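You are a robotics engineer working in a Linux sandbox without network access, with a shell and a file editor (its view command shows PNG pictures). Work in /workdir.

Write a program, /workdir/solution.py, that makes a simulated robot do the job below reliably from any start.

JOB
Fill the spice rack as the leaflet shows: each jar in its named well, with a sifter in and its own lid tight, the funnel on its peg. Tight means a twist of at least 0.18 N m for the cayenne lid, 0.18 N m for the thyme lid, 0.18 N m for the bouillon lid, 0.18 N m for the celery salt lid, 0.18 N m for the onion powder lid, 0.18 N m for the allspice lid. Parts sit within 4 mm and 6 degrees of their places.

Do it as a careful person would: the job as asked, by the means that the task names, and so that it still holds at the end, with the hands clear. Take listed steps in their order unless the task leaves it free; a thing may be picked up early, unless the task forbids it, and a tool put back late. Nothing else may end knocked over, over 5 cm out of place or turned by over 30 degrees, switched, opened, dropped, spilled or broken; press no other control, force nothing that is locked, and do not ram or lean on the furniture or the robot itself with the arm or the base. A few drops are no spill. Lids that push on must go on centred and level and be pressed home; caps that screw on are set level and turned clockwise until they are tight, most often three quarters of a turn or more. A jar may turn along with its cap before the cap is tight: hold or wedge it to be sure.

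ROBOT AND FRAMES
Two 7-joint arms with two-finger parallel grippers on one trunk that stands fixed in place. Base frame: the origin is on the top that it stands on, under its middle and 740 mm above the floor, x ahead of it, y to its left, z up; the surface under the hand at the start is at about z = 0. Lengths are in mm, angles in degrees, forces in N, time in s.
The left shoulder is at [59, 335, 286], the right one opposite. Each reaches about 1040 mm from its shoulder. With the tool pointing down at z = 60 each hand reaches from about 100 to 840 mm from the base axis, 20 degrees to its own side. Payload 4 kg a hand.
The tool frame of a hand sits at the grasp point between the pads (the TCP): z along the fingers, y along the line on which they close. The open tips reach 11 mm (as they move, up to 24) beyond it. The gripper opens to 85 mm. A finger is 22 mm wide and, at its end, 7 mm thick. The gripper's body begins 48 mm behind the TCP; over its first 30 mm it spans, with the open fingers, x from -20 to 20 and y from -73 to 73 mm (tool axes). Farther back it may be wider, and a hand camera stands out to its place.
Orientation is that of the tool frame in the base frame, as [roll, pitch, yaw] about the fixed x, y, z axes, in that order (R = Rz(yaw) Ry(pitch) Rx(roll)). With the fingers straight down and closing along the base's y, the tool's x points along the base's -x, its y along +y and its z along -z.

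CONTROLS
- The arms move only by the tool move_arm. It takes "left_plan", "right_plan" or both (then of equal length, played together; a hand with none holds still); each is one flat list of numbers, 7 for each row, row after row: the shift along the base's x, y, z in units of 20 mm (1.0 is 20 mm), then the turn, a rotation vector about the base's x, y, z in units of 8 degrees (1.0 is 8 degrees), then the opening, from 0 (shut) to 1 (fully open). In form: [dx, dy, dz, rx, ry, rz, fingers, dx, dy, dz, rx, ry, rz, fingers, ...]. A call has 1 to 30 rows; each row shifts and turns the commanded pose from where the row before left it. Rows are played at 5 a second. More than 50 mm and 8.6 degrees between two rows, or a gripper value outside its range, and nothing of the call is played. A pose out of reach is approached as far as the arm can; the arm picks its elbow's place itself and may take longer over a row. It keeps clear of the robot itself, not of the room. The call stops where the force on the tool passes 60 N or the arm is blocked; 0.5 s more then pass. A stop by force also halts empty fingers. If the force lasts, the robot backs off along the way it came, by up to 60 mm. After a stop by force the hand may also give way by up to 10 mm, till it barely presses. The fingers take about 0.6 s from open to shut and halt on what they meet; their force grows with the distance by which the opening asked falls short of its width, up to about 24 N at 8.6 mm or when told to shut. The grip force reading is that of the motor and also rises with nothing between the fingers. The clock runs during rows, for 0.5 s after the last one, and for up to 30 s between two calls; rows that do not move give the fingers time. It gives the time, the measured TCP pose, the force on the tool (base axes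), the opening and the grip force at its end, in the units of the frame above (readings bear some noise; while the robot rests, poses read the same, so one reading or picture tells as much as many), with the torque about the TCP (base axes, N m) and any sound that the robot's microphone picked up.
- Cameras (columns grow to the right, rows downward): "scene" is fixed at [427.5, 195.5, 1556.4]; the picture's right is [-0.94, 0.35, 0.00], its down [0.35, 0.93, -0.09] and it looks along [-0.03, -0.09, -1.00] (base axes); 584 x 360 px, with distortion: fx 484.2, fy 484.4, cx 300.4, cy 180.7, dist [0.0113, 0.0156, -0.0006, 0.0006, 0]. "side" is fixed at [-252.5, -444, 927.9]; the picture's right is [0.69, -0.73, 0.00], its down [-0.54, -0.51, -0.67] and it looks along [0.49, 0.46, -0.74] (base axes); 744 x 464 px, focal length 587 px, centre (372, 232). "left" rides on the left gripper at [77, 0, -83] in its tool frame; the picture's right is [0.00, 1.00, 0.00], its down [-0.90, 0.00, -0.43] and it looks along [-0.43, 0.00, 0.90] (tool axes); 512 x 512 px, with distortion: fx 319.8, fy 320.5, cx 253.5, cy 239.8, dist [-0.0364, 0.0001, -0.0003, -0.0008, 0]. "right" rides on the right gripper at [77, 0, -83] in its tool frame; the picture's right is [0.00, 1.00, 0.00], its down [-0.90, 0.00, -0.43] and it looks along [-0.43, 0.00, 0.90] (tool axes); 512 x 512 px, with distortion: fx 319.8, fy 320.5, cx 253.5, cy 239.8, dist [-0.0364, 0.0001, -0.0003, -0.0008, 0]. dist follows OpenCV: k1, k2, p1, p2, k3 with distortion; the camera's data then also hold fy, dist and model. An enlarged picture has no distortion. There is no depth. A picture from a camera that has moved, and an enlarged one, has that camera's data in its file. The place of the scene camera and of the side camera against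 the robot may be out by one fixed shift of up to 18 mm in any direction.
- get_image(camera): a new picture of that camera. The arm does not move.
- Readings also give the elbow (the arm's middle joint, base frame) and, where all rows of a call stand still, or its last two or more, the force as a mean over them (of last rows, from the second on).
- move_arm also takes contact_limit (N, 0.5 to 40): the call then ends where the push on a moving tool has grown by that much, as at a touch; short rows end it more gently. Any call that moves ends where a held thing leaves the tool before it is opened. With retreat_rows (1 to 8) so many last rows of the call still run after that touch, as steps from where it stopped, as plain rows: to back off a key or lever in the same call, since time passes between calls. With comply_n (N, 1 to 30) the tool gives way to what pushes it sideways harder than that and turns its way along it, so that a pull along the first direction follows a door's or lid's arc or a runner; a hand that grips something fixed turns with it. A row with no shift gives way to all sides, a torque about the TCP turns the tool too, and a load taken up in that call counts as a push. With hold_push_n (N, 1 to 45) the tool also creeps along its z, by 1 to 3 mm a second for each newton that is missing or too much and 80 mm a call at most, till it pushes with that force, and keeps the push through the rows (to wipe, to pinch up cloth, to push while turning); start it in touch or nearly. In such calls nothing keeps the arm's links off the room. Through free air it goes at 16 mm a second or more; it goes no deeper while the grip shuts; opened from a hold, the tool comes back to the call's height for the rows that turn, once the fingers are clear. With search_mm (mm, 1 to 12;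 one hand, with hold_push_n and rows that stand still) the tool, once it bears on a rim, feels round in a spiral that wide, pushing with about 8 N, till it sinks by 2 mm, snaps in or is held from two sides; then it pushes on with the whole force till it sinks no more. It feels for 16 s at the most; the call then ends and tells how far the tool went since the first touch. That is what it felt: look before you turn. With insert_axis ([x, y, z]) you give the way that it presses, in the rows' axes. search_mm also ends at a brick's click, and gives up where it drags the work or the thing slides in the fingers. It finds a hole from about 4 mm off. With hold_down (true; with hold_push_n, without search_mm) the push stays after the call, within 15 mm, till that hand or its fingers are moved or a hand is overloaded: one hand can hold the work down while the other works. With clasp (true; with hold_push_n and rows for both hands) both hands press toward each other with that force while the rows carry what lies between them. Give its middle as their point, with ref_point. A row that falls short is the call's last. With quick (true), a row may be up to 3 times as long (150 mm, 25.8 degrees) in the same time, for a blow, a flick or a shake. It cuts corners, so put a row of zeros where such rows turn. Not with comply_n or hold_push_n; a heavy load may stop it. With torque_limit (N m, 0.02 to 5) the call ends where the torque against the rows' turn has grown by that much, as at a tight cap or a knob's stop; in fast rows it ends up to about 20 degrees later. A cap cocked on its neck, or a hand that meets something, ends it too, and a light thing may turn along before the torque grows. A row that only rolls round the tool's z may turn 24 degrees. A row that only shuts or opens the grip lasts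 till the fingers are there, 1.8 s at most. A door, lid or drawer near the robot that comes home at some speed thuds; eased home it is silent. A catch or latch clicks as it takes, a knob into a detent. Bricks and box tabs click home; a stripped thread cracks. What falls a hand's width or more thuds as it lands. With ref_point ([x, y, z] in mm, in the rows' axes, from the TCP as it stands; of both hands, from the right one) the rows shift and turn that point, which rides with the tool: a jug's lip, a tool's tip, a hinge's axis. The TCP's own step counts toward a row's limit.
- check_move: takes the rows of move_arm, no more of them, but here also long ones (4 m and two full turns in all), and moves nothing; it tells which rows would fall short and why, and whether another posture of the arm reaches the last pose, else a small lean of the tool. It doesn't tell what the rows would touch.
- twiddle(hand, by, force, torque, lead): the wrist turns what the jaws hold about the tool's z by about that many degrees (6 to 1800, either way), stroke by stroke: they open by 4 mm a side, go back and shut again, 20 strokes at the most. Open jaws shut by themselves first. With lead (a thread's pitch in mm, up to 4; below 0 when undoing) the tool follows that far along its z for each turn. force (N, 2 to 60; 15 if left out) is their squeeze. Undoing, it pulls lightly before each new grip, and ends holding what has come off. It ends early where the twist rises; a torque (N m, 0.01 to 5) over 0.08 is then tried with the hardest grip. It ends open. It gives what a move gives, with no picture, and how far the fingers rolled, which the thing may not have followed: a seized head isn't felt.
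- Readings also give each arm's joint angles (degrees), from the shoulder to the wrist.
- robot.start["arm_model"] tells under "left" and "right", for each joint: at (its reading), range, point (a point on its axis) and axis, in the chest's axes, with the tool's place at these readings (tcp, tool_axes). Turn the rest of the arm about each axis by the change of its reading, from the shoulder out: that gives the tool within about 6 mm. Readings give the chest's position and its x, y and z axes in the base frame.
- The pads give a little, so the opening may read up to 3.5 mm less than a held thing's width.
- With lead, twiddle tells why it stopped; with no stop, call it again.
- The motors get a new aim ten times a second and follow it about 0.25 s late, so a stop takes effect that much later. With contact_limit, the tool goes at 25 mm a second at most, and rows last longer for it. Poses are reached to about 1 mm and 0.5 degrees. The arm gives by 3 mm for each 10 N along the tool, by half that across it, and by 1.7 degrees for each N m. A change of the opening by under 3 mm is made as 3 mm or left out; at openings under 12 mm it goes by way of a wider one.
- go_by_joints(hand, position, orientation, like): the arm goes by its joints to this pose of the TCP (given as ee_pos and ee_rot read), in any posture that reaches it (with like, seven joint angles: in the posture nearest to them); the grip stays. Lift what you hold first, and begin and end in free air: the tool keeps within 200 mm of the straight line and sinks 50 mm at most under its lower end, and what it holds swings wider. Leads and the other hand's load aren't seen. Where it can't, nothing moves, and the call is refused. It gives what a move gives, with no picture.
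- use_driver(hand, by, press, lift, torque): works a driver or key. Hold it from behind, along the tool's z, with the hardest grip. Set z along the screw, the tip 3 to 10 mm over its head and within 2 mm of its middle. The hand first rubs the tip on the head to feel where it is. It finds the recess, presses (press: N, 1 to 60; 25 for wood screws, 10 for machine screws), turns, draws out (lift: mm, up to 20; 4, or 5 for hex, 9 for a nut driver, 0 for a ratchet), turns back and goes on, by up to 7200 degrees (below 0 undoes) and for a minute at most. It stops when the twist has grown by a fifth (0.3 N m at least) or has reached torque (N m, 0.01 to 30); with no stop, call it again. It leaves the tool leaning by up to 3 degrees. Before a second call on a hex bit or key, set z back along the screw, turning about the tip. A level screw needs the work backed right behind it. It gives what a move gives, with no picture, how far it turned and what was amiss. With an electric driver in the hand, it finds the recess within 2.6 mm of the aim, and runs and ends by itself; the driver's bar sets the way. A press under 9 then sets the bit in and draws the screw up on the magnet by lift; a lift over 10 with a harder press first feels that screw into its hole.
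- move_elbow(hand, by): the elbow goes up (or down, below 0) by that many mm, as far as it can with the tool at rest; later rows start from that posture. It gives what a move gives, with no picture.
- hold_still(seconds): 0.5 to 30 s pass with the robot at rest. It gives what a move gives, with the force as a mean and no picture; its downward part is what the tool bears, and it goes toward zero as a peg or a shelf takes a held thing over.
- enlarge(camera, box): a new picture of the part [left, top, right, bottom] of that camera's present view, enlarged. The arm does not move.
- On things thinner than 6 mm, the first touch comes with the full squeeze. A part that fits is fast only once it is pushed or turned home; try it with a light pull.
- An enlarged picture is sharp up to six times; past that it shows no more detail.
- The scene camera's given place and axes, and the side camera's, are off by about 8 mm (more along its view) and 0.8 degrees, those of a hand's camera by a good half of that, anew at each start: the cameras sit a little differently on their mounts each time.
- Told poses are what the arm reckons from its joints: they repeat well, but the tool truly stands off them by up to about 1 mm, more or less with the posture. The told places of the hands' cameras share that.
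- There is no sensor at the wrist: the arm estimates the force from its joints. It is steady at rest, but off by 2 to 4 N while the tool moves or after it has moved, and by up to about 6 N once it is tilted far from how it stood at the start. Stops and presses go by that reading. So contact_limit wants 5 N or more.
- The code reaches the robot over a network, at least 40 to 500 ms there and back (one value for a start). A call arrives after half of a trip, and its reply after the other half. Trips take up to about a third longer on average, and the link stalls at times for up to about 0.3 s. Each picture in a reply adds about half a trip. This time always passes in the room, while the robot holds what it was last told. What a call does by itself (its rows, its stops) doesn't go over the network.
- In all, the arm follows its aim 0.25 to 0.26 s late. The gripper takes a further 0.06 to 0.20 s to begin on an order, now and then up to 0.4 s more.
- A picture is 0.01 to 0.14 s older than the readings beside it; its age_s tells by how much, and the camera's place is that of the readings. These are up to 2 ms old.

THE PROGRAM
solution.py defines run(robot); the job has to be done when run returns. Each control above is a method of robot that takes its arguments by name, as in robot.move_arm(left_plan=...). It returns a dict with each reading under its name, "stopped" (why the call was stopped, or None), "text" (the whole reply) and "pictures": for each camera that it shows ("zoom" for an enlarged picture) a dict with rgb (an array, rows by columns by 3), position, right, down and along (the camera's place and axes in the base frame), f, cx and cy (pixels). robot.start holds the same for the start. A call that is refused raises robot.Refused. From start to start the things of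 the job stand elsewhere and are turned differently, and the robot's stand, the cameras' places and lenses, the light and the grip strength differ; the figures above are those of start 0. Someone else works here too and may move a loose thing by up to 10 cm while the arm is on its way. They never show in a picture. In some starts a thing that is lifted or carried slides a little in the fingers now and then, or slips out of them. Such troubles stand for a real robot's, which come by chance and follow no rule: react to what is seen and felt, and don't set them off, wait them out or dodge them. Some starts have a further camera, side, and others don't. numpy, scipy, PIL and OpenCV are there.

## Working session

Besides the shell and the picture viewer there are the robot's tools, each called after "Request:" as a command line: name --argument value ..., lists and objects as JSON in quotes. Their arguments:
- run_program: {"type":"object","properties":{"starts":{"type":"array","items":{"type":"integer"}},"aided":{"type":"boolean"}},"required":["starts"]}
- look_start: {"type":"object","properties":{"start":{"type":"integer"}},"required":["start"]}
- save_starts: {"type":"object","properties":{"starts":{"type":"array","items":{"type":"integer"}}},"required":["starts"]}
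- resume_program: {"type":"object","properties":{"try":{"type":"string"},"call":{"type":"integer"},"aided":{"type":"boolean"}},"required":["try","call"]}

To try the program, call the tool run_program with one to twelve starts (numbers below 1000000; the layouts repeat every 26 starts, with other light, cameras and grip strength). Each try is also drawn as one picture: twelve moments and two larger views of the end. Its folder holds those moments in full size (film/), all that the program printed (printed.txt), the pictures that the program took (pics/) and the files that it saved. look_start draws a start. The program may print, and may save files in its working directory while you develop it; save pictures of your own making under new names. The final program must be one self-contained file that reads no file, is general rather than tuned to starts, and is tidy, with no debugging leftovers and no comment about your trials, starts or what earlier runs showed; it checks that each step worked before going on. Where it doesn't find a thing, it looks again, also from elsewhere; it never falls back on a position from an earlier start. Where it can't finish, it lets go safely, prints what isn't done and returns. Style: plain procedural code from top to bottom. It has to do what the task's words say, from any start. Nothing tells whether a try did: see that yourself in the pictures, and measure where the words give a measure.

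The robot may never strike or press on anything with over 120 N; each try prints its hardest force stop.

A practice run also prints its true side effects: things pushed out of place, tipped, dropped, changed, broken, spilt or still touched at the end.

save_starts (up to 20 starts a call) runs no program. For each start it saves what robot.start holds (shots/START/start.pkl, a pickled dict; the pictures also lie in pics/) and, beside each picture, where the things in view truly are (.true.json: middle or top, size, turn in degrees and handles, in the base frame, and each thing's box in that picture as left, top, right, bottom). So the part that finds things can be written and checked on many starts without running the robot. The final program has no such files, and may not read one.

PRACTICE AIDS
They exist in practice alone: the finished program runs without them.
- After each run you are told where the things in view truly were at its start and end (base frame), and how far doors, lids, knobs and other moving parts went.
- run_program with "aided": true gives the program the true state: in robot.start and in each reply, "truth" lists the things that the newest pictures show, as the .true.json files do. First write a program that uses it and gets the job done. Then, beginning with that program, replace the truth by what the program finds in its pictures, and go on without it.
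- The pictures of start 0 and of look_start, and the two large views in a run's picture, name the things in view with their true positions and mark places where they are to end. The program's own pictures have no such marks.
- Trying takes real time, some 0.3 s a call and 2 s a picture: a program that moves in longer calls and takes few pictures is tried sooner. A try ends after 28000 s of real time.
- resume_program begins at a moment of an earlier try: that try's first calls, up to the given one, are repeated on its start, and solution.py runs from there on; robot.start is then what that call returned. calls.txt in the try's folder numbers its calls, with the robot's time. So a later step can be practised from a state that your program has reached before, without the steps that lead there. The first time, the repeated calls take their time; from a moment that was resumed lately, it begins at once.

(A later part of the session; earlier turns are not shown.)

View /workdir/v/a.png

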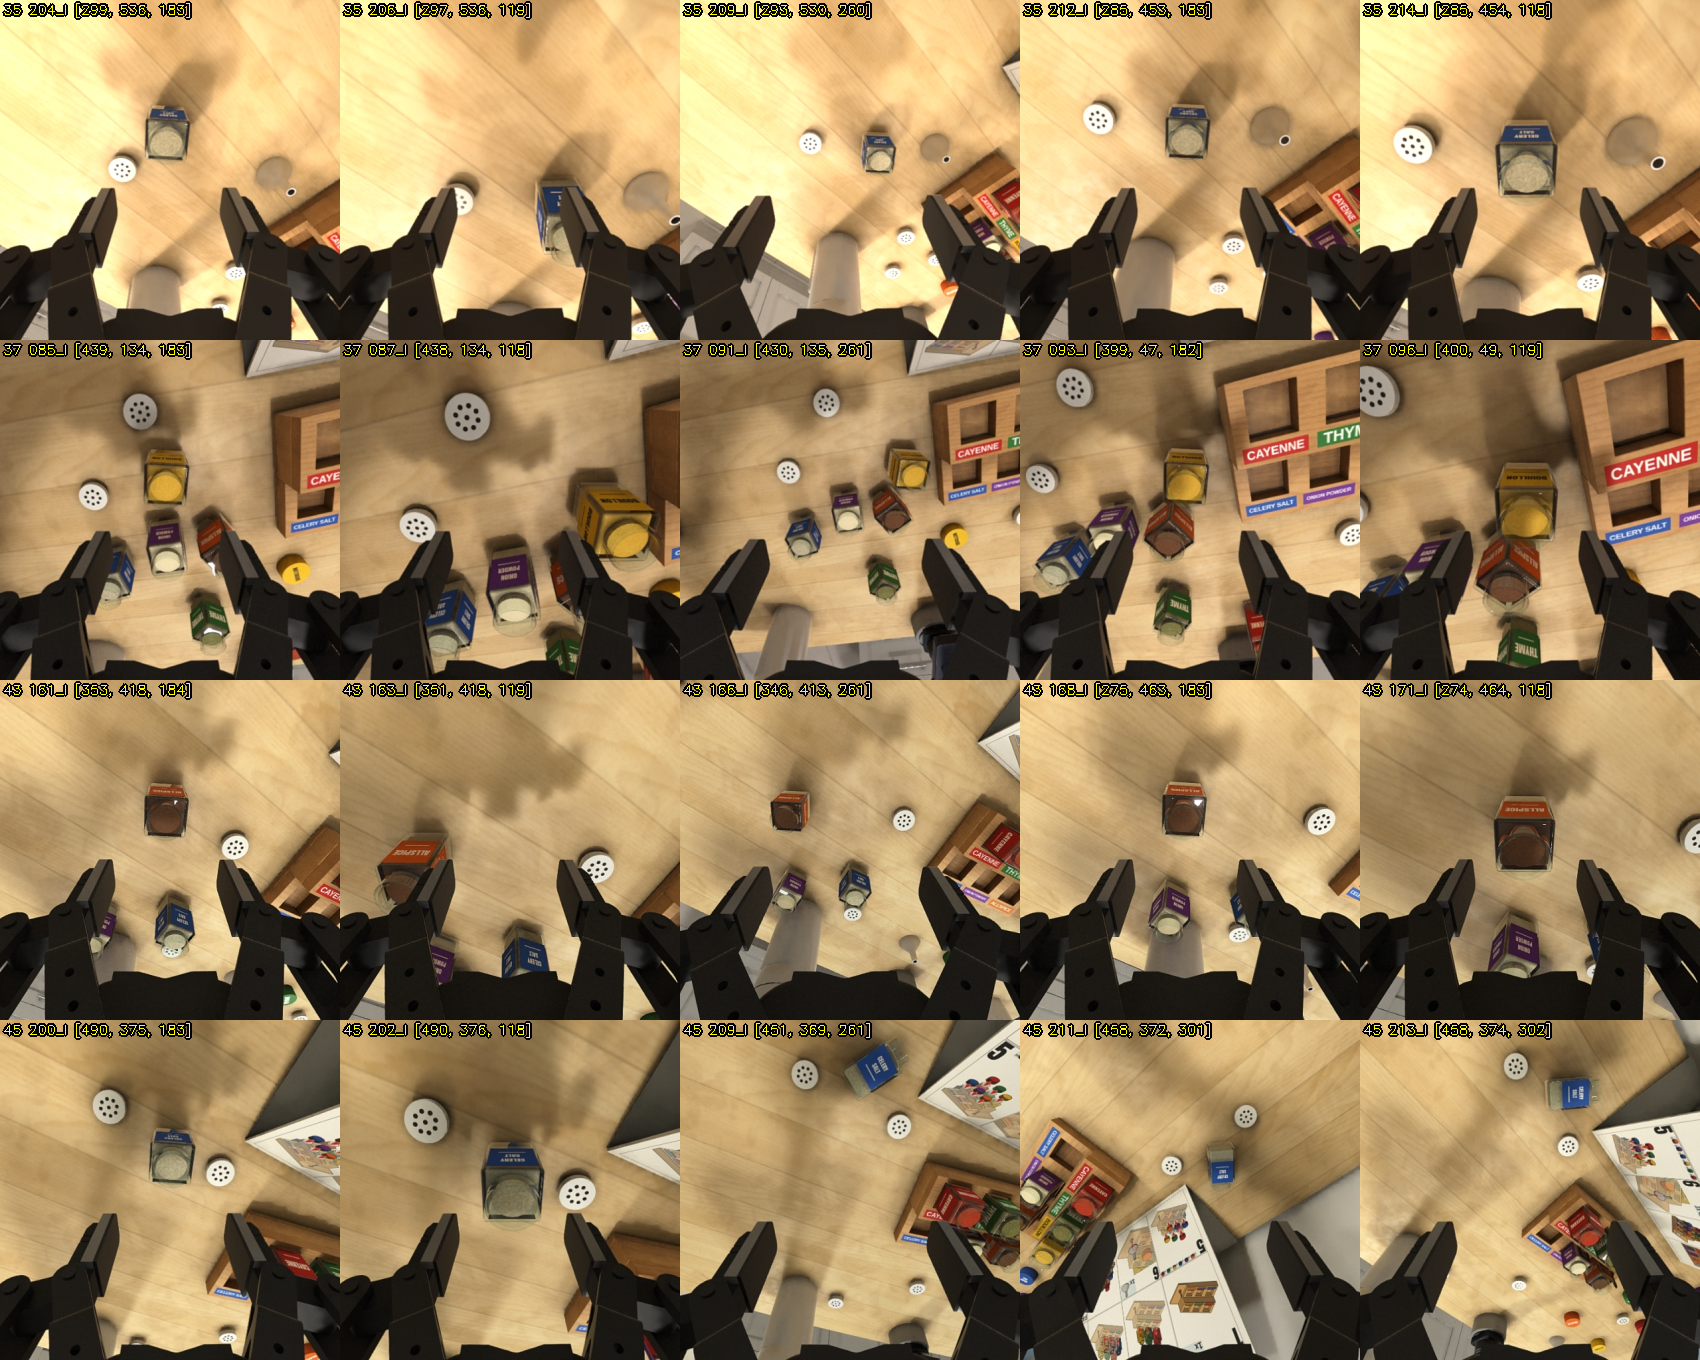

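View /workdir/v/b.png

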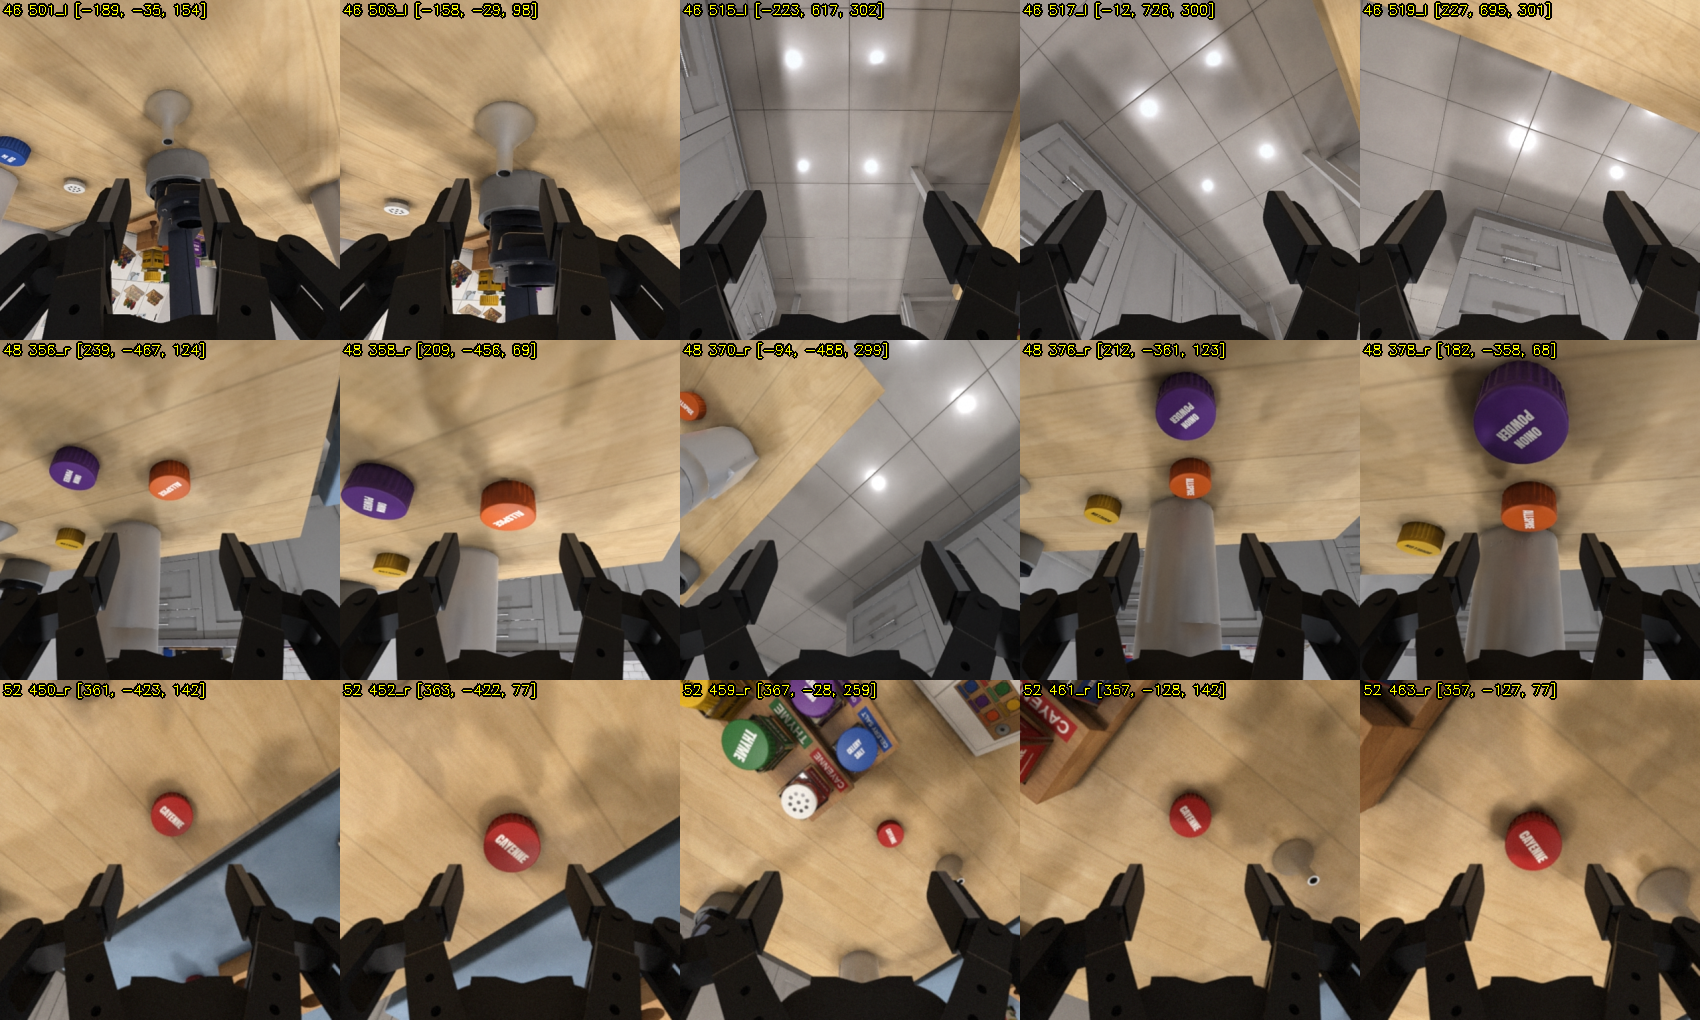

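```bash
cd /workdir && md5sum solution.py final_candidate_1.py 2>/dev/null; ls; wc -l solution.py; python3 -m py_compile solution.py && echo compiles; grep -nE "open\(|np\.load|imread|imwrite|pickle|truth|\.save\(" solution.py; grep -n "^import\|^from" solution.py; grep -niE "trial|start [0-9]|earlier run|debug" solution.py
```

```text
a60382f58681b65fd64249a7a5935826  solution.py
a60382f58681b65fd64249a7a5935826  final_candidate_1.py
dev
final_candidate_1.py
log.txt
pics
runs
shots
solution.py
src
src_bak1
src_bak2
src_bak3
src_bak4
src_bak5
src_bak6
src_bak7
src_bak8
src_bak9
start0
v
2002 solution.py
compiles
6:import functools
7:import itertools
9:import cv2
10:import numpy as np
11:from scipy.optimize import least_squares
12:from scipy.spatial.transform import Rotation
```

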